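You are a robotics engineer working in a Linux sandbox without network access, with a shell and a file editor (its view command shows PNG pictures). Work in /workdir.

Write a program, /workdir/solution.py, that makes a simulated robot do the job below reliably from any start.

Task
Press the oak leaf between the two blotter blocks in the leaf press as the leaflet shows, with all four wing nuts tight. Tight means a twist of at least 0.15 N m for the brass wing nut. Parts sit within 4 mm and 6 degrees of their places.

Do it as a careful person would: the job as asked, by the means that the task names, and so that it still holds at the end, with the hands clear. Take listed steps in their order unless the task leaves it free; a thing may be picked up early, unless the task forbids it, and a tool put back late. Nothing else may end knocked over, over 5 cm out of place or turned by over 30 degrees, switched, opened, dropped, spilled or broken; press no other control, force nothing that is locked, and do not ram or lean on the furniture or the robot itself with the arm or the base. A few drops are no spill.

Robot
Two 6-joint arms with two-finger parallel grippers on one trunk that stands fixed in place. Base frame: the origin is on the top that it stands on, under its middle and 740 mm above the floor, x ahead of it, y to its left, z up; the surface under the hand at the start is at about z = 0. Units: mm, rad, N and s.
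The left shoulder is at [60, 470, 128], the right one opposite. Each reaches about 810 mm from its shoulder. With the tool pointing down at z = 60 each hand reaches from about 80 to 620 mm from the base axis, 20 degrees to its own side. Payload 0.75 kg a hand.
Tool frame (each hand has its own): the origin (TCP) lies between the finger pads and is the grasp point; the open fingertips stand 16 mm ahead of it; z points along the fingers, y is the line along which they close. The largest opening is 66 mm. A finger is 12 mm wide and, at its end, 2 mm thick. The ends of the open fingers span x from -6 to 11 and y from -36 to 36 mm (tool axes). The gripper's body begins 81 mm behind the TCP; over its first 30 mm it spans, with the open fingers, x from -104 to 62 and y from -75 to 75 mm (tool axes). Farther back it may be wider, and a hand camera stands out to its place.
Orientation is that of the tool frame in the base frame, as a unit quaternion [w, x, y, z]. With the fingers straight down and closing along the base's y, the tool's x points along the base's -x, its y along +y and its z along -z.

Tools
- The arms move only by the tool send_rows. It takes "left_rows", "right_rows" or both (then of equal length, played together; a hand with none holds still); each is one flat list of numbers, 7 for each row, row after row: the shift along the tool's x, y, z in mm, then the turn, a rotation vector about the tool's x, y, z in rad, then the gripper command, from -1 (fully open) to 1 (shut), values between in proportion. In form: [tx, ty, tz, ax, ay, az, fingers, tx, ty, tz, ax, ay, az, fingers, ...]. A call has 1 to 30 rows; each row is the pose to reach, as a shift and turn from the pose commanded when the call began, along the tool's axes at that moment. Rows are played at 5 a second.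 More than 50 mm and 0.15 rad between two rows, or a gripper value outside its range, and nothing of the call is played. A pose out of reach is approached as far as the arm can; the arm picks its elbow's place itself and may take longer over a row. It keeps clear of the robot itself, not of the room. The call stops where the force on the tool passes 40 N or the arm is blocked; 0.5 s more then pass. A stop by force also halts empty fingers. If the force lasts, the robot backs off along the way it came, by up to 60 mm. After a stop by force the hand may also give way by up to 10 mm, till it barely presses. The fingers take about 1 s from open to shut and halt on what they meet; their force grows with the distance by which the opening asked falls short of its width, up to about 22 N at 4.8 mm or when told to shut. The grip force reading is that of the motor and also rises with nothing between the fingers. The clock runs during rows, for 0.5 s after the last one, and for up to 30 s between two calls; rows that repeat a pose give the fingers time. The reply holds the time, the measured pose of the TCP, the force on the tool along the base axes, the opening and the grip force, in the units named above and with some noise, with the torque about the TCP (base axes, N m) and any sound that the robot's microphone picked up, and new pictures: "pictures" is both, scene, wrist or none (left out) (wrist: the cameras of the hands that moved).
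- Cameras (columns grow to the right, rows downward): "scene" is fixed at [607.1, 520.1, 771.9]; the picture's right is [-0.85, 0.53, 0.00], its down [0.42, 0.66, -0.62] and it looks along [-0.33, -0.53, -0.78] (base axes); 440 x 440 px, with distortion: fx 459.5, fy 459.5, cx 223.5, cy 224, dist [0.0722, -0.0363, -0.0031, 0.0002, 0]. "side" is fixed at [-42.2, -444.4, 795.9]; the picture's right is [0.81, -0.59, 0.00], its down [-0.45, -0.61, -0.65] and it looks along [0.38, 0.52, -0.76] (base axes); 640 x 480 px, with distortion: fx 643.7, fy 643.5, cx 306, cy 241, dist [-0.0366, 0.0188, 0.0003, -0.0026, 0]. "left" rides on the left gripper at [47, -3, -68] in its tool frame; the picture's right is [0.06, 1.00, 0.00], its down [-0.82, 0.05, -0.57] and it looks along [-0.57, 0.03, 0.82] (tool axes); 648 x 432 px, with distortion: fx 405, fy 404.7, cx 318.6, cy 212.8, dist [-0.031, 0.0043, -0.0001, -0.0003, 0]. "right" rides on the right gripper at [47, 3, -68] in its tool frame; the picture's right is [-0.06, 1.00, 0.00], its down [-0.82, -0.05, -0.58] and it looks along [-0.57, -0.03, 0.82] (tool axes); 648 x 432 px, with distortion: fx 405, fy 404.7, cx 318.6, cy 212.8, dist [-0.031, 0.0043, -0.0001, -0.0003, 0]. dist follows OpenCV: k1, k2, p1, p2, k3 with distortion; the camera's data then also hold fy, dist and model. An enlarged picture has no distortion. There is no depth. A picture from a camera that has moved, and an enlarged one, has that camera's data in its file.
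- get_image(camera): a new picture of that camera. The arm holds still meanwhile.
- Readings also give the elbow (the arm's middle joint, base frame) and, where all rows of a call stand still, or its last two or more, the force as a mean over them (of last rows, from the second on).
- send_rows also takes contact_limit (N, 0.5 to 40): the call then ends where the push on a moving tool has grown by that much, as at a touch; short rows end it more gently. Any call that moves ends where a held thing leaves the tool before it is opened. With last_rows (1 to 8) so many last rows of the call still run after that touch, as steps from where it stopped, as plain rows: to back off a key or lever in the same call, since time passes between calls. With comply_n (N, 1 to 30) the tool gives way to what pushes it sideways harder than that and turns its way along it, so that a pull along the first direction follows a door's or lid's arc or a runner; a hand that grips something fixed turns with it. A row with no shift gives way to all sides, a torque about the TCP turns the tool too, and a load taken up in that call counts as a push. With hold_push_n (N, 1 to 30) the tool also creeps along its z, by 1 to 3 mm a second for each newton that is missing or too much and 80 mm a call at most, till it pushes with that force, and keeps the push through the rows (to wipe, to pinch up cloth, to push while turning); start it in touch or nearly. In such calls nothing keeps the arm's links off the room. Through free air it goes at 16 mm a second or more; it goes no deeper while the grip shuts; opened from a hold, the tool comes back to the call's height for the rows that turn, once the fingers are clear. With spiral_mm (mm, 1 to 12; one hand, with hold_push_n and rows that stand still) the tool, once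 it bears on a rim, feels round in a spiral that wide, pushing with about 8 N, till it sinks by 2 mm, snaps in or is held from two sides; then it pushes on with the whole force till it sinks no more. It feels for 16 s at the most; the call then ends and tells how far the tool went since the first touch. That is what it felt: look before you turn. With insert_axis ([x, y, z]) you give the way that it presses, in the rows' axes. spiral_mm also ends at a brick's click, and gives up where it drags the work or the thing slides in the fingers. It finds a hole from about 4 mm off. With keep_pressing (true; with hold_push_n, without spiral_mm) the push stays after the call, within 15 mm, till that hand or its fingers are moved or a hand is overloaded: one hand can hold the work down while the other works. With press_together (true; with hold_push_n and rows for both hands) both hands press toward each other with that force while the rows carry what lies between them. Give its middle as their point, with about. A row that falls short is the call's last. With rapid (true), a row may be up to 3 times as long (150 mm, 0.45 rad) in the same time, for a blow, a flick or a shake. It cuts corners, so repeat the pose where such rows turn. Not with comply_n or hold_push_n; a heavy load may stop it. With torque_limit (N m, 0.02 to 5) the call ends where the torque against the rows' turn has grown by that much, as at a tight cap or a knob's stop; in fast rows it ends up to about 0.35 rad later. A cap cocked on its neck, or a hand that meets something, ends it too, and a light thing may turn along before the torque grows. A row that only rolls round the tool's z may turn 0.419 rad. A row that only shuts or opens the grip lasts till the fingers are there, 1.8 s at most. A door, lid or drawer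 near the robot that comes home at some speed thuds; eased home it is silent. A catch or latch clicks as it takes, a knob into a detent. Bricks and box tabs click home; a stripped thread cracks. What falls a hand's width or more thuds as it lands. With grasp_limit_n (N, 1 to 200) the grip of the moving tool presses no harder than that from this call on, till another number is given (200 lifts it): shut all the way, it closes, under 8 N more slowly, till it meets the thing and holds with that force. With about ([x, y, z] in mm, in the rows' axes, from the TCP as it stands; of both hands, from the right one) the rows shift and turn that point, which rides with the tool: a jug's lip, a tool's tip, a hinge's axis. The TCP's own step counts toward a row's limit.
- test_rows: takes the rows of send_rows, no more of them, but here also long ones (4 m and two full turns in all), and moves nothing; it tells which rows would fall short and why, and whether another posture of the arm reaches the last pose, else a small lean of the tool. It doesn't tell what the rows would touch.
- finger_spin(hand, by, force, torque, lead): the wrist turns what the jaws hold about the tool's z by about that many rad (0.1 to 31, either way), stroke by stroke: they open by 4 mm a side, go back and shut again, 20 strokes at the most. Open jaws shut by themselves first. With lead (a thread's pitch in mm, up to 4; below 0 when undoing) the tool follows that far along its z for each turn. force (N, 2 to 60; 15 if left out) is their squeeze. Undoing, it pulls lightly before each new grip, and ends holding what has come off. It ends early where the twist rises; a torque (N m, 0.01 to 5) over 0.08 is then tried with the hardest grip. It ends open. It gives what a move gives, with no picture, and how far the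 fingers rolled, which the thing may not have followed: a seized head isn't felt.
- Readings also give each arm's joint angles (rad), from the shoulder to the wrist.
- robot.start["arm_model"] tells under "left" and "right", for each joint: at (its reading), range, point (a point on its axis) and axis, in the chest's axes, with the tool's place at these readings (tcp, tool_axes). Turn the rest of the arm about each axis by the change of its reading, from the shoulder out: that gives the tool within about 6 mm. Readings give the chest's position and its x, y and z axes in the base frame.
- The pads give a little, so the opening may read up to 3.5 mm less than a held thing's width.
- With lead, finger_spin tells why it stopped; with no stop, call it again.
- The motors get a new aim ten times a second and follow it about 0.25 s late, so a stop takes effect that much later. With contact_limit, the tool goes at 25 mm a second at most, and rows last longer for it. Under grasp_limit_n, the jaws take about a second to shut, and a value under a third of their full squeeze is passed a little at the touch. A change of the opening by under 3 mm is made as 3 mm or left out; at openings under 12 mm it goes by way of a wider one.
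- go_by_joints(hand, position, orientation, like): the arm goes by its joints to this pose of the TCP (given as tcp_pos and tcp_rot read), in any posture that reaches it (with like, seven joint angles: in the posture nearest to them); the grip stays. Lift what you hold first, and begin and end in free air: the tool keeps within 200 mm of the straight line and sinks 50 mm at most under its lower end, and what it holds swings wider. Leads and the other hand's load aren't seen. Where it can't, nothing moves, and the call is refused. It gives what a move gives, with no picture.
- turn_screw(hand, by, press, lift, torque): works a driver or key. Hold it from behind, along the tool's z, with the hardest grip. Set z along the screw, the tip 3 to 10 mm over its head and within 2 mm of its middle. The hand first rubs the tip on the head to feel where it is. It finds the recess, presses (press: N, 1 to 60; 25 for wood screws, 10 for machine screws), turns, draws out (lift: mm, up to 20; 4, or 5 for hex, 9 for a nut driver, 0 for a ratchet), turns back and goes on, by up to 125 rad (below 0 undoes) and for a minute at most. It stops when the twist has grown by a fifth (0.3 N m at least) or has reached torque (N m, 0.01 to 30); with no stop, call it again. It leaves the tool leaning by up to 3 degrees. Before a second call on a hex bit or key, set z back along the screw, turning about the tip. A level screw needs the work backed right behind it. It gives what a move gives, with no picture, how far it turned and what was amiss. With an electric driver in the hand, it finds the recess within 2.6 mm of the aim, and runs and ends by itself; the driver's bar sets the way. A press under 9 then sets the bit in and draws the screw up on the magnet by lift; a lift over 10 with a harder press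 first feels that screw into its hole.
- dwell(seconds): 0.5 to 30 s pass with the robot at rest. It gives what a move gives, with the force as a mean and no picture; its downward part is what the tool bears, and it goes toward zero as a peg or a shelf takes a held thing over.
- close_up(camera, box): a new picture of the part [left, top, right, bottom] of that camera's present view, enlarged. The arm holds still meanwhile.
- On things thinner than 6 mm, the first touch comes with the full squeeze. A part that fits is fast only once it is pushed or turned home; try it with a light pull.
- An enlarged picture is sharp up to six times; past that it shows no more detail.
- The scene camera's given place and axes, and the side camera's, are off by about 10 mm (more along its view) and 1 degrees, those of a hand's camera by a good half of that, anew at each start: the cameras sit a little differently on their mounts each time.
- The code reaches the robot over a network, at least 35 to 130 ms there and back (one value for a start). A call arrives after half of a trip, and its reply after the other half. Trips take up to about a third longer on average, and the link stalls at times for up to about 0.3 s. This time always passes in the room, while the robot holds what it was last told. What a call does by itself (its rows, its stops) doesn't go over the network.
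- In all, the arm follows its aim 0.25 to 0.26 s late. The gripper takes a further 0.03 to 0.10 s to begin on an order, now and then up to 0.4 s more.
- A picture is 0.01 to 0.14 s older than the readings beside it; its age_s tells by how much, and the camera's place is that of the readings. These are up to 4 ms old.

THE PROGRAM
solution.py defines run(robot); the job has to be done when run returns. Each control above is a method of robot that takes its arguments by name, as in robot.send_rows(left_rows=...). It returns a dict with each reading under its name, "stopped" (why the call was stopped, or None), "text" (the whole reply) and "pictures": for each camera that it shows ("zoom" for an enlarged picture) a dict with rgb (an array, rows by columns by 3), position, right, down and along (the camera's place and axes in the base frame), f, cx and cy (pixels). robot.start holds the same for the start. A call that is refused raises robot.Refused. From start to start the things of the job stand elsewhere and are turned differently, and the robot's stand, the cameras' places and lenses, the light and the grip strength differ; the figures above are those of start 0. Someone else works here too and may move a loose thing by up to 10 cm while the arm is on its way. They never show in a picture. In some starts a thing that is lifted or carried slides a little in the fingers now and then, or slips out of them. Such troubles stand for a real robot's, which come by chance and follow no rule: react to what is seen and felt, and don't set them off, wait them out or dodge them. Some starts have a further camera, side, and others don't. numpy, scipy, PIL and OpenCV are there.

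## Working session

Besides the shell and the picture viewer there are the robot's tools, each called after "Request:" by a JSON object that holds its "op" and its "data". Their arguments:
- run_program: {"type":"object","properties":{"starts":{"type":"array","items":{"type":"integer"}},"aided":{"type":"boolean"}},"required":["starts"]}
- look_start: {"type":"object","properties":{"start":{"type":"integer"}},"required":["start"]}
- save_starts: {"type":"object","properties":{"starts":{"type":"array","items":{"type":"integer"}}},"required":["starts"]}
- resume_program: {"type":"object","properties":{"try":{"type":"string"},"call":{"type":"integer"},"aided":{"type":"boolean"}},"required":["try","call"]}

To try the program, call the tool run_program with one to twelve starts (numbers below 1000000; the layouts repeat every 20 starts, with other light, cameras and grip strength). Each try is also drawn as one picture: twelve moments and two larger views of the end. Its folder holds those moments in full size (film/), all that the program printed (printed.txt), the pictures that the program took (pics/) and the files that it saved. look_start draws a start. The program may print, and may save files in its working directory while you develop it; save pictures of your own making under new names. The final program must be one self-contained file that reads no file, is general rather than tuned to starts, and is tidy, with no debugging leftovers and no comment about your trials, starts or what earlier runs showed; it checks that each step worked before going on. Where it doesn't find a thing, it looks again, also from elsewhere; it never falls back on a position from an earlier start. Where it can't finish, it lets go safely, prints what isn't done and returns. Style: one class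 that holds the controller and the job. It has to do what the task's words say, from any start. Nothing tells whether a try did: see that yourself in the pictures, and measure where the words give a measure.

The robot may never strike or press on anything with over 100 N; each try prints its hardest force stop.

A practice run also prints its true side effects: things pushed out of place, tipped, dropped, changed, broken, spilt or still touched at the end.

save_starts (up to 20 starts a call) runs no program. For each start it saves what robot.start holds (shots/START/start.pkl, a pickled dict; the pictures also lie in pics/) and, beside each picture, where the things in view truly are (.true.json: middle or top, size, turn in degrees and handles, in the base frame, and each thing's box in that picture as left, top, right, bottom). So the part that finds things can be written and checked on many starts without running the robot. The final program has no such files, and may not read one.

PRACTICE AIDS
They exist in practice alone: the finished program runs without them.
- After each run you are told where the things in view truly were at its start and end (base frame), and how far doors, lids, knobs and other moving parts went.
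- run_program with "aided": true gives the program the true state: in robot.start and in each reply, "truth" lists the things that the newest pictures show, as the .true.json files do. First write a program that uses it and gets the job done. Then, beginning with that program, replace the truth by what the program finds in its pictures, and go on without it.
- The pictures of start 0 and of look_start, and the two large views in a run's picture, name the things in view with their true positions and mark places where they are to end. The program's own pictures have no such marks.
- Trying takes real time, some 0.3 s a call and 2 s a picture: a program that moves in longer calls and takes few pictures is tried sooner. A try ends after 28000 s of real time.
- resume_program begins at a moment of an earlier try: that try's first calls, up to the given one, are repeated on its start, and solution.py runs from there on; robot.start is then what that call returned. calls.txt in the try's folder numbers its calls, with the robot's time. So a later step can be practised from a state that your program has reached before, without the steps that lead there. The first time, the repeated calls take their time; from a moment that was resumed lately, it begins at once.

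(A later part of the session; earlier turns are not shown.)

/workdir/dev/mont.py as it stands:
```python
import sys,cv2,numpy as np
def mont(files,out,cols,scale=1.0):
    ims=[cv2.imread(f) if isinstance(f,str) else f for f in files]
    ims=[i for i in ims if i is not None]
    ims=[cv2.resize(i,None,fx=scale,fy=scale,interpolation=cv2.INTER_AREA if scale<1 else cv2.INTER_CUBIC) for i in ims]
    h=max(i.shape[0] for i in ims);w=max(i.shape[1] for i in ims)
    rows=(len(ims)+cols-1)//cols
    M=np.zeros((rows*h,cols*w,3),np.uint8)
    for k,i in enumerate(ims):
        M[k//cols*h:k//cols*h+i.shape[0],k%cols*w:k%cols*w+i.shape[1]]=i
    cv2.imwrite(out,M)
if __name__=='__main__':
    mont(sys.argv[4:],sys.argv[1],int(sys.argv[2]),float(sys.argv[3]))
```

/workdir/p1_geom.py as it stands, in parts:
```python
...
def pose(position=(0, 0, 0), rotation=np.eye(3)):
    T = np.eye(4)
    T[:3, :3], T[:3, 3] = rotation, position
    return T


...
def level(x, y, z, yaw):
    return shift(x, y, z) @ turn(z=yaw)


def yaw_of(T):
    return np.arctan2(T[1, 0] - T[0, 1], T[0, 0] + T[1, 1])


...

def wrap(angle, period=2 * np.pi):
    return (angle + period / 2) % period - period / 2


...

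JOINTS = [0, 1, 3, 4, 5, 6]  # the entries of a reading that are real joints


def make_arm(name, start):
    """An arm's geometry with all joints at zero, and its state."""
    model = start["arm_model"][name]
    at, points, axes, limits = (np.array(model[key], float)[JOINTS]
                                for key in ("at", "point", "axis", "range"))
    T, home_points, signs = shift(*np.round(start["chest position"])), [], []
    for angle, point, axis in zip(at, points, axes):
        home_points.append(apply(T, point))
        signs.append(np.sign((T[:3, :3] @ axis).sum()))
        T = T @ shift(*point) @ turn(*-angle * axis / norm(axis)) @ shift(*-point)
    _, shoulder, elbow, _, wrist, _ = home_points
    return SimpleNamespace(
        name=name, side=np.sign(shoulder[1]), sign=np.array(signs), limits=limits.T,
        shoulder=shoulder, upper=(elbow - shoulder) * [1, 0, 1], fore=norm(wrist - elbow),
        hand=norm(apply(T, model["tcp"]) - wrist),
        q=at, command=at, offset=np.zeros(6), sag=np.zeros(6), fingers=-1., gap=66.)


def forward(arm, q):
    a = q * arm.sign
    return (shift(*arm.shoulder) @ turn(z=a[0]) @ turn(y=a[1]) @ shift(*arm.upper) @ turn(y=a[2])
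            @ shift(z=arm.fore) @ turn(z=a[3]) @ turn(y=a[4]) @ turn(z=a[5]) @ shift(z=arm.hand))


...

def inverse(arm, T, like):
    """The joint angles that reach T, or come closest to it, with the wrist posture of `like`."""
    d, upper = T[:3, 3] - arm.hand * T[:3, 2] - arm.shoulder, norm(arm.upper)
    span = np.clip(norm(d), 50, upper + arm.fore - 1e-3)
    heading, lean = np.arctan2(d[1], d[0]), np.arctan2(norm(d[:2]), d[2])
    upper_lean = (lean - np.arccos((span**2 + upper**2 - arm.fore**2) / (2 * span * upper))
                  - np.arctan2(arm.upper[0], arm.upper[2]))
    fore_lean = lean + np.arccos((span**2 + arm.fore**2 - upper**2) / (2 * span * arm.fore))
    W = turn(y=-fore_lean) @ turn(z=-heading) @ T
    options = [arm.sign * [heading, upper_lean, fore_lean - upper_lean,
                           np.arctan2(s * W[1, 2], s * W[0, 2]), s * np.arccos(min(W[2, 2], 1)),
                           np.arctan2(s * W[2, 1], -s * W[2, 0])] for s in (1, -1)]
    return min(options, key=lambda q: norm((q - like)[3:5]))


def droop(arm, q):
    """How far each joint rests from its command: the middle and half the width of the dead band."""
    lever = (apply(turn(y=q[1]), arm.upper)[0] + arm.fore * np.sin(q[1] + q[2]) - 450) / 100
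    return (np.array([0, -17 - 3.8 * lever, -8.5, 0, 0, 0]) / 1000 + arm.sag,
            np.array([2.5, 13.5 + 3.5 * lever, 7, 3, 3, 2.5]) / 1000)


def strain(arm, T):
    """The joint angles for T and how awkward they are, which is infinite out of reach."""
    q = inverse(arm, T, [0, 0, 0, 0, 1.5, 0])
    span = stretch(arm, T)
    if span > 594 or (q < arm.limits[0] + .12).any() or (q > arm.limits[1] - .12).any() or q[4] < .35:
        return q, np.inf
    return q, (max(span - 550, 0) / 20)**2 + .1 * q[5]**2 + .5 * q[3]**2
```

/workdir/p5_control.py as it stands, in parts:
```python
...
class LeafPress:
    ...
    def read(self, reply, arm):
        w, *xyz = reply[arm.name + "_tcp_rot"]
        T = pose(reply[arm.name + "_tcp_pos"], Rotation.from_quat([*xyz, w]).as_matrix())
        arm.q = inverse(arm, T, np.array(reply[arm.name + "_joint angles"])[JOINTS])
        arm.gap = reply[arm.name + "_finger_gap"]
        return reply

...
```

```bash
cd /workdir && cat p6_job.py dev/tail_dev.py dev/lib.py dev/build.py
```

```text
    # ------------------------------------------------------------------------- flat parts

    def find(self, arm, part):
        """Search for a flat part, first where it was last seen."""
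        places = [] if part.T is None else [part.T[:2, 3]]
        places += [(x, y * arm.side) for x, y in ((320, 250), (240, 250), (420, 270), (320, 140), (320, 370))]
        for place in places:
            view = self.overlook(arm, (*place, part.rest), 300)
            found = [fit([view], part.model, guess, [8, 8, 8, .04, .04, .08])
                     for guess in candidates(view, part.model, part.rest - 2, 4, part.period)]
            whole = sum(len(group[0]) for group in part.model(np.array([0, 0, 1e4])))
            found = [f for f in found if f.share > .75 and f.support > .5 * whole
                     and (part in self.stack or norm(f.T[:2, 3] - self.base[:2, 3]) > 40)]
            if found:
                part.T = max(found, key=lambda f: f.support).T
                return
        raise Trouble(f"the {part.name} was not found")

    def plan_carry(self, arm, part, place):
        """The best grip, in the part's frame, and the best way round for the part at its place."""
        plans = []
        for yaw in np.arange(0, 2 * np.pi, np.pi / 12 if part.model is plate_model else np.pi):
            for lean in np.radians([0, 10, -10, 20, -20, 30, -30, 38]):
                grip = (level(*part.grip, yaw) @ DOWN @ turn(y=lean)
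                        @ shift(-4.6 * (1 - np.sign(lean)) if lean else -3.5, 0, -16))
                if part.model is plate_model:
                    grip = level(0, 0, KNOB_HEIGHT, yaw) @ DOWN @ turn(y=lean) @ shift(-2, 0, -5)
                for goal in (place, place @ FLIP):
                    poses = [shift(z=z) @ T @ grip for T in (part.T, goal) for z in (0, 45)]
                    cost = sum(strain(arm, T)[1] for T in poses) + 8 * abs(lean) + abs(np.sin(yaw))
                    if cost < np.inf and all(self.clear(T, 0) for T in poses):
                        plans.append((cost, grip, goal))
        if not plans:
            raise Trouble(f"the {part.name} or its place is out of reach")
        return min(plans, key=lambda plan: plan[0])[1:]

    def take(self, arm, part, place):
        grip, goal = self.plan_carry(arm, part, place)
        self.travel(arm, shift(z=45) @ part.T @ grip)
        found = fit([self.look(arm)], part.model, part.T, [5, 5, 2, .015, .015, .05], (24, 16, 10, 6, 4, 3))
        print(part.name, 'refit', found.share, untwist(inv(part.T) @ found.T))
        if found.share < .6:
            raise Trouble(f"the {part.name} has moved")
        part.T = level(*found.T[:3, 3], yaw_of(found.T))
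        self.move(arm, shift(z=14) @ part.T @ grip)
        self.move(arm, part.T @ grip, speed=.3)
        print(' at', untwist(inv(part.T @ grip) @ self.tool(arm)))
        self.trim(arm, part.T @ grip, 1)
        reply = self.set_gap(arm, -1, grasp_limit_n=part.squeeze)
        print(' gap', arm.gap, reply[arm.name + '_finger_force'])
        part.held = inv(self.tool(arm)) @ part.T
        return goal

    def inspect(self, arm, part):
        view = self.look(arm)
        found = fit([view], part.model, view.tool @ part.held, [4, 4, 3, .05, .05, .05], (24, 16, 10, 6, 4, 3))
        print(' held', round(found.share, 2), untwist(inv(view.tool @ part.held) @ found.T) * [1, 1, 1, 57, 57, 57], show(found.T), arm.gap)
        part.held = inv(view.tool) @ found.T
        hide(view, apply(found.T, part.corners))
        return view
import pickle,os,time,json
np.set_printoptions(precision=2,suppress=True,linewidth=180)
_fit=fit; FITS=[]
def fit(views,model,*a,**k):
    r=_fit(views,model,*a,**k)
    for v in views: v.__dict__.setdefault('fits',[]).append((inv(v.T)@r.T,model,r.share,r.support))
    return r
def draw(v,name):
    im=(v.rgb[:,:,::-1]*(.85+.15*v.free[...,None])).astype(np.uint8).copy(); best={}
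    for f in getattr(v,'fits',[]):
        c=(v.T@f[0])[:2,3]; k=[k for k in best if k[0]==f[1].__name__ and norm(np.array(k[1])-c)<25]
        k=k[0] if k else (f[1].__name__,tuple(c))
        if k not in best or f[3]>best[k][3]*.9: best[k]=f
    for i,((C,model,share,sup),col) in enumerate(zip(best.values(),[(255,0,0),(0,0,255),(0,160,0),(255,0,255)]*19)):
        T=v.T@C
        for E,*_ in model(apply(inv(T),v.T[:3,3])):
            for u in project(v,apply(T,E[:,:3])).clip(-999,9999): cv2.circle(im,tuple(np.round(u*16).astype(int)),12,col,-1,cv2.LINE_AA,4)
        cv2.putText(im,'%s %.2f %d'%(model.__name__[:-6],share,sup),(5,40+18*i),0,.5,col,1,cv2.LINE_AA)
    cv2.putText(im,name,(5,20),0,.6,(0,255,255),2)
    cv2.imwrite(name+'.jpg',im)
class Counter:
    def __init__(s,r): s.r=r; s.start=r.start; s.Refused=r.Refused; s.n=0; s.t=0; s.log=open('texts.txt','w')
    def __getattr__(s,k):
        def f(**kw):
            s.n+=1; r=getattr(s.r,k)(**kw); s.t=r.get('time',s.t); s.last=r
            print('##',s.n,k,{a:b for a,b in kw.items() if 'rows' not in a},[len(b)//7 for a,b in kw.items() if '_rows' in a and a!='last_rows'],'\n'+'\n'.join(l for l in r['text'].splitlines() if not l.startswith(('chest','left_elbow','right_elbow'))),file=s.log,flush=True)
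            return r
        return f
class Pick(pickle.Pickler):
    def persistent_id(s,o): return o.__name__ if type(o)==type(draw) and o.__name__ in globals() else None
class Unpick(pickle.Unpickler):
    def persistent_load(s,n): return globals()[n]
class Dev(LeafPress):
    def __init__(s,robot):
        s.views=[]; super().__init__(Counter(robot))
    def look(s,*a,**k):
        v=super().look(*a,**k); v.name='v%03d'%s.robot.n; s.flush(3); s.views.append(v); return v
    def flush(s,keep=0):
        while len(s.views)>keep:
            v=s.views.pop(0); draw(v,v.name)
            d={k:x for k,x in v.__dict__.items() if k in('K','T','rgb','free','tool','q')}; d['arm']=v.arm.name
            if KEEP: np.savez_compressed(v.name+'.npz',**d)
    def save(s,name):
        st={k:v for k,v in s.__dict__.items() if k not in('robot','views')}; st['n']=s.robot.n; st['start']=s.robot.start
        p=Pick(open(name+'.pkl','wb')); p.dump(st); del p; print('saved',name,'call',s.robot.n,'t',s.robot.t)
    @classmethod
    def load(cls,robot,f):
        s=cls.__new__(cls); st=Unpick(open('/workdir/runs/'+f+'.pkl','rb')).load(); s.robot=Counter(robot); s.robot.n=st.pop('n'); s.robot.start=st.pop('start'); s.views=[]; s.__dict__.update(st); return s
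KEEP=True
def show(T): return np.r_[T[:3,3],np.degrees([yaw_of(T),tilt_of(T)])]
import sys,pickle,json,glob,os; sys.path.insert(0,'/workdir/dev')
from mont import mont
exec(compile(''.join(open(f).read() for f in sorted(glob.glob('/workdir/p[0-9]_*.py'))),'/workdir/solution.py','exec'))
np.set_printoptions(precision=2,suppress=True,linewidth=180)
def quat(q): return Rotation.from_quat([q[1],q[2],q[3],q[0]]).as_matrix()
def draw(v,items,info=None,scale=1):
    im=cv2.resize(v.rgb[:,:,::-1].copy(),None,fx=scale,fy=scale,interpolation=cv2.INTER_CUBIC)
    for (T,model),col in zip(items,[(255,0,0),(0,0,255),(0,160,0),(255,0,255)]*9):
      for E,*_ in model(apply(inv(T),v.T[:3,3])):
        if len(E):
            for u in project(v,apply(T,E[:,:3])).clip(-999,9999): cv2.circle(im,tuple(np.round(((u+.5)*scale-.5)*16).astype(int)),12,col,-1,cv2.LINE_AA,4)
    if info: cv2.putText(im,info,(5,20),0,.6,(0,0,255),2)
    return im
def load(f):
    d=np.load(f); rgb=d['rgb']
    log=np.log(cv2.GaussianBlur(rgb.astype(np.float32),(0,0),.7)+10)
    return SimpleNamespace(K=d['K'],T=d['T'],rgb=rgb,free=d['free'].copy(),tool=d['tool'],q=d['q'],tones=np.dstack([log.mean(2),log[...,0]-log[...,1],log[...,1]-log[...,2]]))
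class Unpick(pickle.Unpickler):
    def persistent_load(s,n): return globals()[n]
def state(f): return Unpick(open('/workdir/runs/'+f+'.pkl','rb')).load()
def show(T): return np.r_[T[:3,3],np.degrees([yaw_of(T),tilt_of(T)])]
import sys,glob
s=''.join(open(f).read() for f in sorted(glob.glob('/workdir/p[0-9]_*.py')))
for t in sys.argv[1:]: s+='\n\n'+open(t).read()
open('/workdir/solution.py','w').write(s); compile(s,'solution.py','exec'); print(len(s.splitlines()),'lines')
```

```bash
cd /workdir && ls runs runs/015_start7 runs/017_start7 dev | head -150; cat dev/tail_a.py
```

```text
dev:
an1.py
an2.py
an3.py
an4.py
an5.py
an6.py
an7.py
an8.py
an9.py
base0.py
basefits.pkl
build.py
kin.py
lib.py
m1.png
m2.png
mont.py
t1.py
t2.py
t3.py
t4.py
t5.py
tail_a.py
tail_ctl.py
tail_dev.py
views005.pkl
vis0.py

runs:
002_start6
003_start6
004_start3
004_start6
005_start11
005_start6
006_start11
007_start11
007_start6
008_start6
009_start6
010_start6
011_start3
011_start6
012_start3
012_start6
013_start3
013_start7
014_start7
015_start7
016_start7
017_start7
018_start7
019_start7

runs/015_start7:
calls.txt
film
film.png
pics
plate.pkl
printed.txt
sheets.pkl
solution.py
texts.txt
v033.jpg
v033.npz
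v035.jpg
v035.npz
v041.jpg
v041.npz
v048.jpg
v048.npz
v050.jpg
v050.npz
v052.jpg
v052.npz
v059.jpg
v059.npz
v064.jpg
v064.npz
v066.jpg
v066.npz
v068.jpg
v068.npz
v075.jpg
v075.npz
v082.jpg
v082.npz
v086.jpg
v086.npz
v088.jpg
v088.npz
v095.jpg
v095.npz
v102.jpg
v102.npz
v104.jpg
v104.npz
v106.jpg
v106.npz

runs/017_start7:
calls.txt
film
film.png
pics
printed.txt
solution.py
texts.txt
v105.jpg
v105.npz
v108.jpg
v108.npz
v118.jpg
v118.npz
v121.jpg
v121.npz
v122.jpg
v122.npz
v128.jpg
v128.npz
v130.jpg
v130.npz
v136.jpg
v136.npz
v138.jpg
v138.npz
v143.jpg
v143.npz
v148.jpg
v148.npz
v153.jpg
v153.npz
def trim(self,arm,goal,var):
    wrist = np.array([0, 0, 0, 1, 1, 1]); log=[]
    for attempt in range(5):
        error = untwist(inv(self.tool(arm)) @ goal)[[0, 1, 5]]; log.append(norm(error*[1,1,60]))
        if log[-1] < .45 and attempt: break
        here = inv(forward(arm, arm.q))
        J = np.transpose([untwist(here @ forward(arm, arm.q + d)) for d in np.eye(6)[3:] * 1e-4])
        step = np.r_[0, 0, 0, np.linalg.solve(J[[0, 1, 5]] / 1e-4, error)]
        command = arm.command + .8 * step if attempt else arm.q + droop(arm, arm.q)[0] + step
        if var==0: self.send(arm, [command + w * wrist for w in (.014, -.01, .006, 0)]); self.send(arm,[arm.command])
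        if var==1: self.send(arm, [command + w * wrist for w in (.014, -.012, 0, 0,0)])
        if var==2: self.send(arm, [command + (step if attempt else 0)*.2]*4)
        if var==3: self.send(arm, [command + (step if attempt else 0)*.2]); self.send(arm,[arm.command]*2)
    a=untwist(inv(self.tool(arm)) @ goal); self.send(arm,[arm.command]*3); b=untwist(inv(self.tool(arm)) @ goal)
    print(var,np.array(log),'end',a[:3],'after',b[:3],round(b[5]*1e3,1)); return norm(b[[0,1,5]]*[1,1,60]),len(log)
def run(robot):
    J=Dev.load(robot,'013_start7/cal'); arm=J.right; rng=np.random.default_rng(1); res={k:[] for k in range(4)}
    for k in range(9):
        G=level(rng.uniform(230,380),rng.uniform(-200,-30),110,rng.uniform(-1,1))@DOWN
        for var in range(4):
            J.move(arm,shift(z=25)@G); J.move(arm,G,speed=.3); res[var].append(trim(J,arm,G,var))
    for k in res: print(k,np.array(res[k]).T)
```

View /workdir/start0/pics/000_side.png

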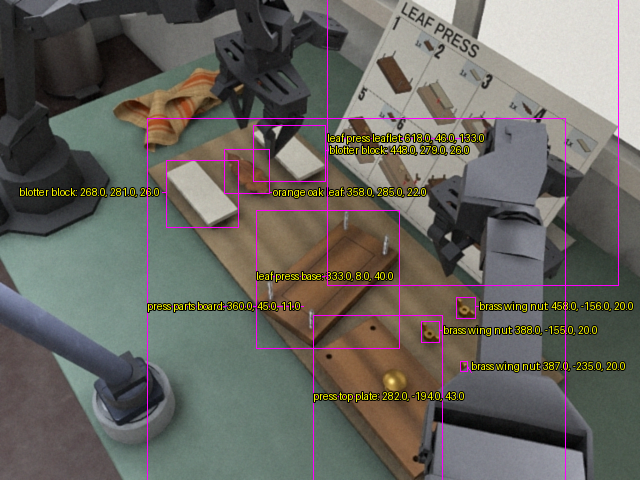

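```bash
cd /workdir && for r in 015_start7 017_start7; do echo "=== $r"; sed -n '/^def show(T)/,$p' runs/$r/solution.py; cat runs/$r/printed.txt | cut -c1-220; done
```

```text
=== 015_start7
def show(T): return np.r_[T[:3,3],np.degrees([yaw_of(T),tilt_of(T)])]


def run(robot):
    J=Dev.load(robot,'013_start7/cal'); J.stack=[]
    try:
        arm=J.left; z=BASE_TOP
        for part in (make_blotter('blotter 1'),make_leaf(),make_blotter('blotter 2')):
            z+=part.thickness
            J.find(arm,part); print(part.name,show(part.T))
            goal=J.take(arm,part,J.base@shift(z=z-BASE_TOP))
            up=85+part.thickness
            J.move(arm,shift(z=up-part.T[2,3])@J.tool(arm),shift(z=up-z)@goal@inv(part.held))
            J.move(arm,shift(z=12)@goal@inv(part.held),speed=.7)
            v=J.inspect(arm,part)
            dz=3.5 if part.name=='leaf' else .5
            J.move(arm,shift(z=dz)@goal@inv(part.held),speed=.3); J.trim(arm,shift(z=dz)@goal@inv(part.held),.6)
            print(' put',untwist(inv(goal)@J.tool(arm)@part.held))
            J.set_gap(arm,arm.gap+8)
            J.move(arm,shift(z=60)@J.tool(arm)); J.set_gap(arm,66)
            f=fit([J.look(arm)],part.model,goal,[4,4,2,.02,.02,.05]); print(' check',f.share,untwist(inv(goal)@f.T))
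            part.T=f.T
        J.park(arm); J.save('sheets')
        arm=J.right; part=J.plate=make_plate(); J.find(arm,part); print(show(part.T))
        goal=J.goal=J.take(arm,part,J.base@shift(z=34))
        J.move(arm,shift(z=70)@J.tool(arm),shift(z=40)@goal@inv(part.held),speed=.6)
        J.move(arm,shift(z=26)@goal@inv(part.held),speed=.3); J.inspect(arm,part)
        J.trim(arm,shift(z=26)@goal@inv(part.held),.4); print(' over',untwist(inv(goal)@J.tool(arm)@part.held)*[1,1,1,57,57,57])
        J.save('plate')
        for dz in (20,14,8):
            r=J.move(arm,shift(z=dz)@goal@inv(part.held),speed=.15); print(' down',dz,untwist(inv(goal)@J.tool(arm)@part.held)*[1,1,1,57,57,57],r['right_force'],r['right_wrist_torque']); J.inspect(arm,part)
    finally: J.flush()
blotter 1 [398.49 224.45  29.79  88.29   7.35]
blotter 1 refit 0.8805970149253731 [ 0.55  0.19 -0.64  0.    0.   -0.  ]
 at [-0.71 -0.01 -0.08  0.   -0.   -0.  ]
 gap 55.4 8.7
 held 1.0 [1.58 0.13 1.01 0.39 0.51 0.18] [266.61 -48.38  48.58  -6.11   0.99] 55.4
 put [-0.52 -0.12  0.38 -0.    0.01 -0.  ]
 check 1.0 [-0.61 -1.64  0.99 -0.    0.   -0.01]
leaf [308.9  227.14  23.88 -91.72   0.82]
leaf refit 0.7996031783712215 [-1.12  0.43 -0.12  0.    0.   -0.  ]
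 at [-0.72  1.37 -0.55 -0.   -0.   -0.  ]
 gap 51.7 3.6
 held 0.74 [-5.67  0.1  -1.48  0.76 -2.61 -0.78] [270.8  -49.21  48.67 173.01   2.63] 51.7
 put [-0.13  0.04  3.22 -0.   -0.   -0.  ]
 check 0.95688687815116 [ 1.45  3.06 -0.47  0.    0.01  0.01]
blotter 2 [219.42 230.04  31.68  87.91   5.8 ]
blotter 2 refit 0.8805970149253731 [ 0.01 -0.81 -1.38 -0.    0.01  0.  ]
 at [-1.3   0.32 -1.04  0.   -0.    0.  ]
 gap 55.6 6.7
 held 0.98 [ 1.3  -0.17 -0.17  0.04  0.47  0.39] [266.56 -49.59  59.23  -5.83   0.42] 55.6
 put [-0.07 -0.48  0.51 -0.01  0.01  0.  ]
 check 1.0 [-0.41 -1.95  0.89 -0.    0.    0.  ]
saved sheets call 84 t 191.5
[ 224.83 -246.81   32.9    88.32    0.4 ]
top plate refit 0.817891498661283 [-1.43  0.28  1.37  0.   -0.   -0.  ]
 at [-0.38  0.15 -0.31  0.   -0.    0.  ]
 gap 30.2 32.4
 held 0.9 [ 1.32 -0.13 -1.52  0.14 -0.46  0.03] [266.99 -49.19  85.18  -6.11   0.36] 30.2
 over [-0.15 -0.66 20.76 -0.27 -0.12  0.13]
saved plate call 100 t 225.3
 down 20 [-0.85 -1.09 16.99 -0.16 -0.01  0.21] [3.4, 7.3, 0.1] [-0.34, 0.04, 0.03]
 held 0.87 [ 0.02  0.04  0.05  0.02 -0.07  0.07] [265.24 -49.18  80.73  -5.9    0.12] 30.1
 down 14 [-0.48  0.03 12.45 -0.26  0.03  0.02] [-1.5, -3.1, 1.0] [-0.34, 0.11, 0.0]
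 held 0.87 [ 0.02 -0.06  0.05  0.16 -0.09  0.04] [266.02 -48.28  75.85  -6.13   0.11] 30.1
 down 8 [-0.54 -0.84  4.59 -0.45  0.04 -0.21] [0.0, 0.9, 1.4] [-0.36, 0.06, 0.04]
 held 0.5 [ 1.86 -0.09 -0.52 -0.36 -3.8   2.38] [267.04 -49.25  67.2   -3.93   3.71] 30.1
=== 017_start7
def show(T): return np.r_[T[:3,3],np.degrees([yaw_of(T),tilt_of(T)])]


def nutfit(views,T,yaws=(0,)):
    return max((fit(views,nut_model,T@level(x,y,0,a),[3,3,.3,.01,.01,.3],(40,24,16,10,6,4,3)) for x in(-2,2) for y in(-2,2) for a in yaws),key=lambda f:f.share)
def run(robot):
    J=Dev.load(robot,'015_start7/plate'); arm=J.right; part=J.plate; goal=J.goal
    try:
        J.move(arm,shift(z=-2)@goal@inv(part.held),speed=.15); print('seat',untwist(inv(goal)@J.tool(arm)@part.held))
        J.set_gap(arm,66); J.move(arm,shift(z=60)@J.tool(arm))
        v=J.overlook(arm,goal[:3,3],280); f=fit([v],plate_model,goal,[4,4,4,.02,.02,.03]); print('plate',f.share,show(f.T)); J.top=f.T
        nut=level(401.5,-211,19,np.radians(88))
        grip=turn(z=np.pi/2)@DOWN@shift(z=-12)
        if strain(arm,nut@FLIP@grip)[1]<strain(arm,nut@grip)[1]: nut=nut@FLIP
        J.travel(arm,shift(z=40)@nut@grip); J.set_gap(arm,52)
        f=nutfit([J.look(arm,nut[:3,3],28)],nut); print('nut',f.share,show(f.T)); nut=level(*f.T[:2,3],19,yaw_of(f.T))
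        J.move(arm,shift(z=12)@nut@grip); J.move(arm,nut@grip,speed=.3); J.trim(arm,nut@grip,.5)
        print(' at',untwist(inv(nut@grip)@J.tool(arm)))
        J.set_gap(arm,-1,grasp_limit_n=15); print('gap',arm.gap)
        held=inv(J.tool(arm))@nut
        J.move(arm,shift(z=15)@J.tool(arm),speed=.3)
        v=J.look(arm,apply(J.tool(arm)@held,[0,0,0]),28); f=fit([v],nut_model,v.tool@held,[3,3,2,.1,.1,.1],(40,24,16,10,6,4,3)); held=inv(v.tool)@f.T; print('held',f.share,untwist(inv(grip)@inv(held))*[1,1,1,57,57,57])
        stud=min(apply(J.top,STUDS),key=lambda p:norm(p-arm.shoulder)); print('stud',stud)
        tip=J.base[2,3]+STUD_HEIGHT
        G=min((level(*stud[:2],tip+10,a)@inv(held) for a in np.arange(0,6.28,.1)),key=lambda T:abs(strain(arm,T)[0][5]+2.5))
        J.travel(arm,shift(z=25)@G,140); J.look(arm); J.look(arm,[*stud[:2],tip+10],40)
        J.move(arm,shift(z=5)@G,speed=.3); J.trim(arm,shift(z=5)@G,.4); print('over',untwist(inv(G)@J.tool(arm)),arm.q)
        J.look(arm,[*stud[:2],tip+10],40)
        J.G,J.held,J.stud=G,held,stud
        def roll(a,n=None,**o):
            n=n or int(abs(a)/.4)+1
            r=J.read(J.robot.send_rows(right_rows=np.ravel([[0,0,0,0,0,a*k/n,arm.fingers] for k in range(1,n+1)]).tolist(),**o),arm)
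            arm.command=arm.command+[0,0,0,0,0,a]
            print('roll',a,(J.tool(arm)@held)[:3,3]-[*stud[:2],tip+10],'q5',round(arm.q[5],2),r['right_force'],r['right_wrist_torque'],r['stopped'],arm.gap)
        def see():
            v=J.look(arm,apply(J.tool(arm)@held,[0,0,0]),28); f=fit([v],nut_model,v.tool@held,[3,3,3,.1,.1,.2],(40,24,16,10,6,4,3)); print('  see',round(f.share,2),show(f.T)-[*stud[:2],tip+10,0,0])
        r=J.move(arm,shift(z=-4)@G,speed=.2); print('down',untwist(inv(G)@J.tool(arm)),r['right_force']); see()
        for k in range(5): roll(1.)
        see()
        for k in range(3):
            J.set_gap(arm,48); see(); roll(-np.pi); J.set_gap(arm,-1); roll(np.pi)
        J.set_gap(arm,48); see()
    finally: J.flush()
seat [-1.16 -0.92 -6.79 -0.01  0.    0.  ]
plate 0.7751790812164446 [266.17 -49.76  53.16  -6.38   0.52]
nut 0.6160993555119482 [ 400.25 -212.04   18.58  -91.64    0.59]
 at [-0.57  0.05  0.16  0.01 -0.    0.  ]
gap 35.1
held 0.7314871296095077 [-2.95 -0.02  2.01  0.83  1.66  0.37]
stud [173.39 -78.63  52.36]
over [-0.1   0.11 -4.09 -0.01  0.   -0.  ] [ 1.32  0.22  1.74 -0.05  1.18 -2.4 ]
down [-0.03  0.29  5.35 -0.   -0.    0.01] [0.4, 1.2, 4.8]
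  see 0.83 [  3.02   2.57   3.32 122.97  10.7 ]
roll 1.0 [-1.49 -0.68 -5.87] q5 -1.41 [0.3, 3.7, 3.0] [-0.41, 0.08, -0.02] None 32.2
roll 1.0 [-2.01 -2.72 -5.84] q5 -0.41 [0.6, 2.3, 2.3] [-0.32, 0.05, 0.05] None 32.2
roll 1.0 [-1.38 -2.54 -6.07] q5 0.59 [1.7, 5.5, 3.5] [-0.07, -0.04, 0.04] None 32.2
roll 1.0 [-0.45 -2.73 -7.26] q5 1.59 [0.9, -4.7, 1.7] [0.38, -0.15, 0.09] None 32.2
roll 1.0 [-0.31 -1.9  -7.33] q5 2.59 [1.5, 0.7, 7.2] [-0.3, 0.0, 0.02] None 32.0
  see 0.84 [  -1.61    0.54    1.92 -163.45    6.8 ]
  see 0.66 [  -1.59   -0.96   -0.65 -162.98    1.61]
roll -3.141592653589793 [-1.46 -5.12 -7.54] q5 -0.54 [0.3, -1.0, 1.6] [0.05, 0.08, -0.04] None 48.1
roll 3.141592653589793 [-2.2  -0.38 -8.2 ] q5 2.59 [1.0, 1.5, 3.2] [-0.35, -0.01, 0.04] None 32.2
  see 0.24 [  -1.65   -3.57   -6.2  -158.9     7.57]
roll -3.141592653589793 [-1.69 -5.64 -8.63] q5 -0.54 [0.5, 0.8, 0.6] [-0.09, 0.13, -0.03] None 47.3
roll 3.141592653589793 [-2.09 -1.16 -8.98] q5 2.59 [2.3, 3.6, 1.6] [-0.19, 0.15, -0.03] None 32.2
  see 0.37 [  -0.56   -4.25   -7.82 -161.96    5.22]
roll -3.141592653589793 [-2.07 -5.86 -9.24] q5 -0.54 [-1.6, -7.2, -1.7] [0.32, -0.17, 0.05] None 47.3
roll 3.141592653589793 [-2.   -1.49 -9.4 ] q5 2.6 [0.1, -1.3, -0.9] [0.16, 0.03, -0.02] None 32.2
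  see 0.37 [  -0.85   -3.38   -7.47 -161.48    6.99]
```

```bash
cd /workdir && tail -40 runs/017_start7/texts.txt | cut -c1-400; cat shots/7/pics/*side*.true.json | head -c 3000
```

```text
right_joint angles: [1.311, 0.236, 0.0, 1.759, -0.049, 1.145, -0.543]
right joints allow a turn about the tool's z of: [3.491, -2.443]
## 151 send_rows {} [8] 
time: 306.2
left_tcp_pos: [-30.2, 231.5, 202.1]
left_tcp_rot: [-0.001, -0.537, 0.843, 0.005]
left_force: [0.0, -1.0, -0.2]
left_wrist_torque: [-0.06, 0.02, -0.02]
left_finger_gap: 63.2
left_finger_force: 0.1
left_joint angles: [1.925, -0.337, 0.0, 2.005, 0.009, 1.477, 3.06]
right_tcp_pos: [172.3, -84.7, 82.6]
right_tcp_rot: [0.02, 0.592, 0.806, 0.008]
right_force: [0.1, -1.3, -0.9]
right_wrist_torque: [0.16, 0.03, -0.02]
right_finger_gap: 32.2
right_finger_force: 12.6
right_joint angles: [1.309, 0.236, 0.0, 1.761, -0.047, 1.145, 2.594]
right joints allow a turn about the tool's z of: [0.349, -5.585]
## 152 send_rows {} [2] 
time: 307.5
left_tcp_pos: [-30.2, 231.5, 202.1]
left_tcp_rot: [-0.001, -0.537, 0.843, 0.005]
left_force: [0.9, -1.1, 0.0]
left_mean force: [-0.07, -0.8, -0.07]
left_wrist_torque: [-0.04, 0.02, -0.01]
left_finger_gap: 63.2
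left_finger_force: 0.0
left_joint angles: [1.927, -0.337, 0.0, 2.005, 0.009, 1.477, 3.06]
right_tcp_pos: [171.9, -84.5, 82.6]
right_tcp_rot: [0.02, 0.594, 0.804, 0.008]
right_force: [0.2, -1.6, -1.3]
right_mean force: [0.07, -1.88, -0.68]
right_wrist_torque: [0.07, 0.07, -0.02]
right_finger_gap: 47.3
right_finger_force: 0.1
right_joint angles: [1.309, 0.236, 0.0, 1.759, -0.047, 1.145, 2.601]
right joints allow a turn about the tool's z of: [0.349, -5.585]
## 153 close_up {'camera': 'right', 'box': [127, 58, 481, 294]} [] 
1.81 times; it has an f, cx and cy of its own
{"time_s": 0.0, "things": [{"name": "leaf press base", "centre": [262.0, -49.0, 40.0], "size": [210.0, 110.0, 62.0], "yaw": 174.0, "tilt": 0, "foot_top_z": [9.0, 72.0], "box": [243, 230, 351, 322]}, {"name": "blotter block", "centre": [216.0, 228.0, 26.0], "size": [148.0, 56.0, 9.0], "yaw": -92.0, "tilt": 0, "foot_top_z": [21.0, 30.0], "box": [167, 331, 246, 396]}, {"name": "blotter block", "centre": [396.0, 223.0, 26.0], "size": [148.0, 56.0, 9.0], "yaw": -92.0, "tilt": 0, "foot_top_z": [21.0, 30.0], "box": [102, 292, 157, 340]}, {"name": "orange oak leaf", "centre": [306.0, 231.0, 22.0], "size": [135.0, 52.0, 2.0], "yaw": -92.0, "tilt": 0, "foot_top_z": [21.0, 23.0], "box": [179, 319, 201, 342]}, {"name": "press top plate", "centre": [221.0, -247.0, 43.0], "size": [210.0, 110.0, 47.0], "yaw": -92.0, "tilt": 0, "foot_top_z": [19.0, 66.0], "box": [321, 210, 423, 277]}, {"name": "brass wing nut", "centre": [313.0, -204.0, 16.0], "size": [36.0, 14.0, 21.0], "yaw": -17.0, "tilt": 106, "foot_top_z": [4.0, 28.0], "box": [322, 231, 335, 242]}, {"name": "brass wing nut", "centre": [398.0, -212.0, 20.0], "size": [36.0, 14.0, 21.0], "yaw": -92.0, "tilt": 0, "foot_top_z": [9.0, 30.0], "box": [297, 213, 309, 225]}, {"name":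 "brass wing nut", "centre": [325.0, -290.0, 20.0], "size": [36.0, 14.0, 21.0], "yaw": -92.0, "tilt": 0, "foot_top_z": [9.0, 30.0], "box": [344, 211, 355, 223]}, {"name": "brass wing nut", "centre": [392.0, -304.0, 16.0], "size": [36.0, 14.0, 21.0], "yaw": 84.0, "tilt": 90, "foot_top_z": [8.0, 24.0], "box": [324, 201, 337, 210]}, {"name": "press parts board", "centre": [304.0, -10.0, 11.0], "size": [720.0, 280.0, 21.0], "yaw": -92.0, "tilt": 0, "foot_top_z": [0.0, 21.0], "box": [73, 190, 427, 426]}, {"name": "leaf press leaflet", "centre": [571.0, -54.0, 133.0], "size": [420.0, 193.0, 265.0], "yaw": -90.0, "tilt": 0, "foot_top_z": [0.0, 265.0], "box": [85, 84, 294, 287]}]}
```

```bash
cd /workdir && python3 - <<'EOF'
import re
s=open('p1_geom.py').read()
s=s.replace('''def inverse(arm, T, like):
    """The joint angles that reach T, or come closest to it, with the wrist posture of `like`."""
    d, upper = T[:3, 3] - arm.hand * T[:3, 2] - arm.shoulder, norm(arm.upper)
    span = np.clip(norm(d), 50, upper + arm.fore - 1e-3)''','''def inverse(arm, T, like, longest=np.inf):
    """The joint angles that reach T, or come closest to it, with the wrist posture of `like`."""
    d, upper = T[:3, 3] - arm.hand * T[:3, 2] - arm.shoulder, norm(arm.upper)
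    span = np.clip(norm(d), 50, min(upper + arm.fore - 1e-3, longest))''')
s=s.replace('''JOINTS = [0, 1, 3, 4, 5, 6]  # the entries of a reading that are real joints
''','''JOINTS = [0, 1, 3, 4, 5, 6]  # the entries of a reading that are real joints
ROLL = np.eye(6)[5]
LONGEST = 594.  # from the shoulder to the wrist
''')
s=s.replace("fingers=-1., gap=66.)","fingers=-1., gap=66.,\n        load=None, parked=False)")
s=s.replace("if span > 594 or","if span > LONGEST or")
s=s.replace('''def droop(arm, q):''','''def route(arm, q, goals, speed=1.):
    """Joint angles, a row apart, along straight lines from q through these poses."""
    path = []
    for goal in goals:
        end, origin = inverse(arm, goal, q, LONGEST + 2), forward(arm, q)[:3, 3]
        rows = max(norm(goal[:3, 3] - origin) / 28, abs(end - q).max() / .1) / speed
        for share in (1 - np.cos(np.linspace(0, np.pi, int(rows) + 3)[1:])) / 2:
            between = q + share * (end - q)
            T = pose(origin + share * (goal[:3, 3] - origin), forward(arm, between)[:3, :3])
            path.append(inverse(arm, T, between, LONGEST + 2))
        q = end
    return path


def droop(arm, q):''')
s=s.replace('''def wrap(angle''','''def levelled(T):
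    return level(*T[:3, 3], yaw_of(T))


def wrap(angle''')
open('p1_geom.py','w').write(s)
EOF
python3 dev/mont.py dev/m1.png 3 0.75 runs/017_start7/v118.jpg runs/017_start7/v121.jpg runs/017_start7/v122.jpg runs/017_start7/v128.jpg runs/017_start7/v130.jpg runs/017_start7/v138.jpg; cat runs/017_start7/calls.txt | sed -n 100,135p | cut -c1-150
```

```text
100 225.4 s send_rows
101 227.5 s send_rows
102 228.9 s send_rows
103 230.4 s send_rows
104 233.4 s send_rows
105 233.5 s get_image
106 237.5 s send_rows
107 238.9 s send_rows
108 239.1 s close_up
109 240.4 s send_rows
110 241.7 s send_rows
111 243.1 s send_rows
112 244.6 s send_rows
113 246.0 s send_rows
114 247.5 s send_rows
115 248.9 s send_rows
116 250.9 s send_rows
117 252.2 s send_rows
118 252.3 s close_up
119 259.1 s send_rows
120 264.8 s send_rows
121 264.9 s get_image
122 265.1 s close_up
123 266.7 s send_rows
124 268.1 s send_rows
125 269.6 s send_rows
126 271.0 s send_rows
127 272.5 s send_rows
128 272.6 s close_up
129 274.2 s send_rows
130 274.3 s close_up
131 275.8 s send_rows
132 277.0 s send_rows
133 278.2 s send_rows
134 279.4 s send_rows
135 280.7 s send_rows
```

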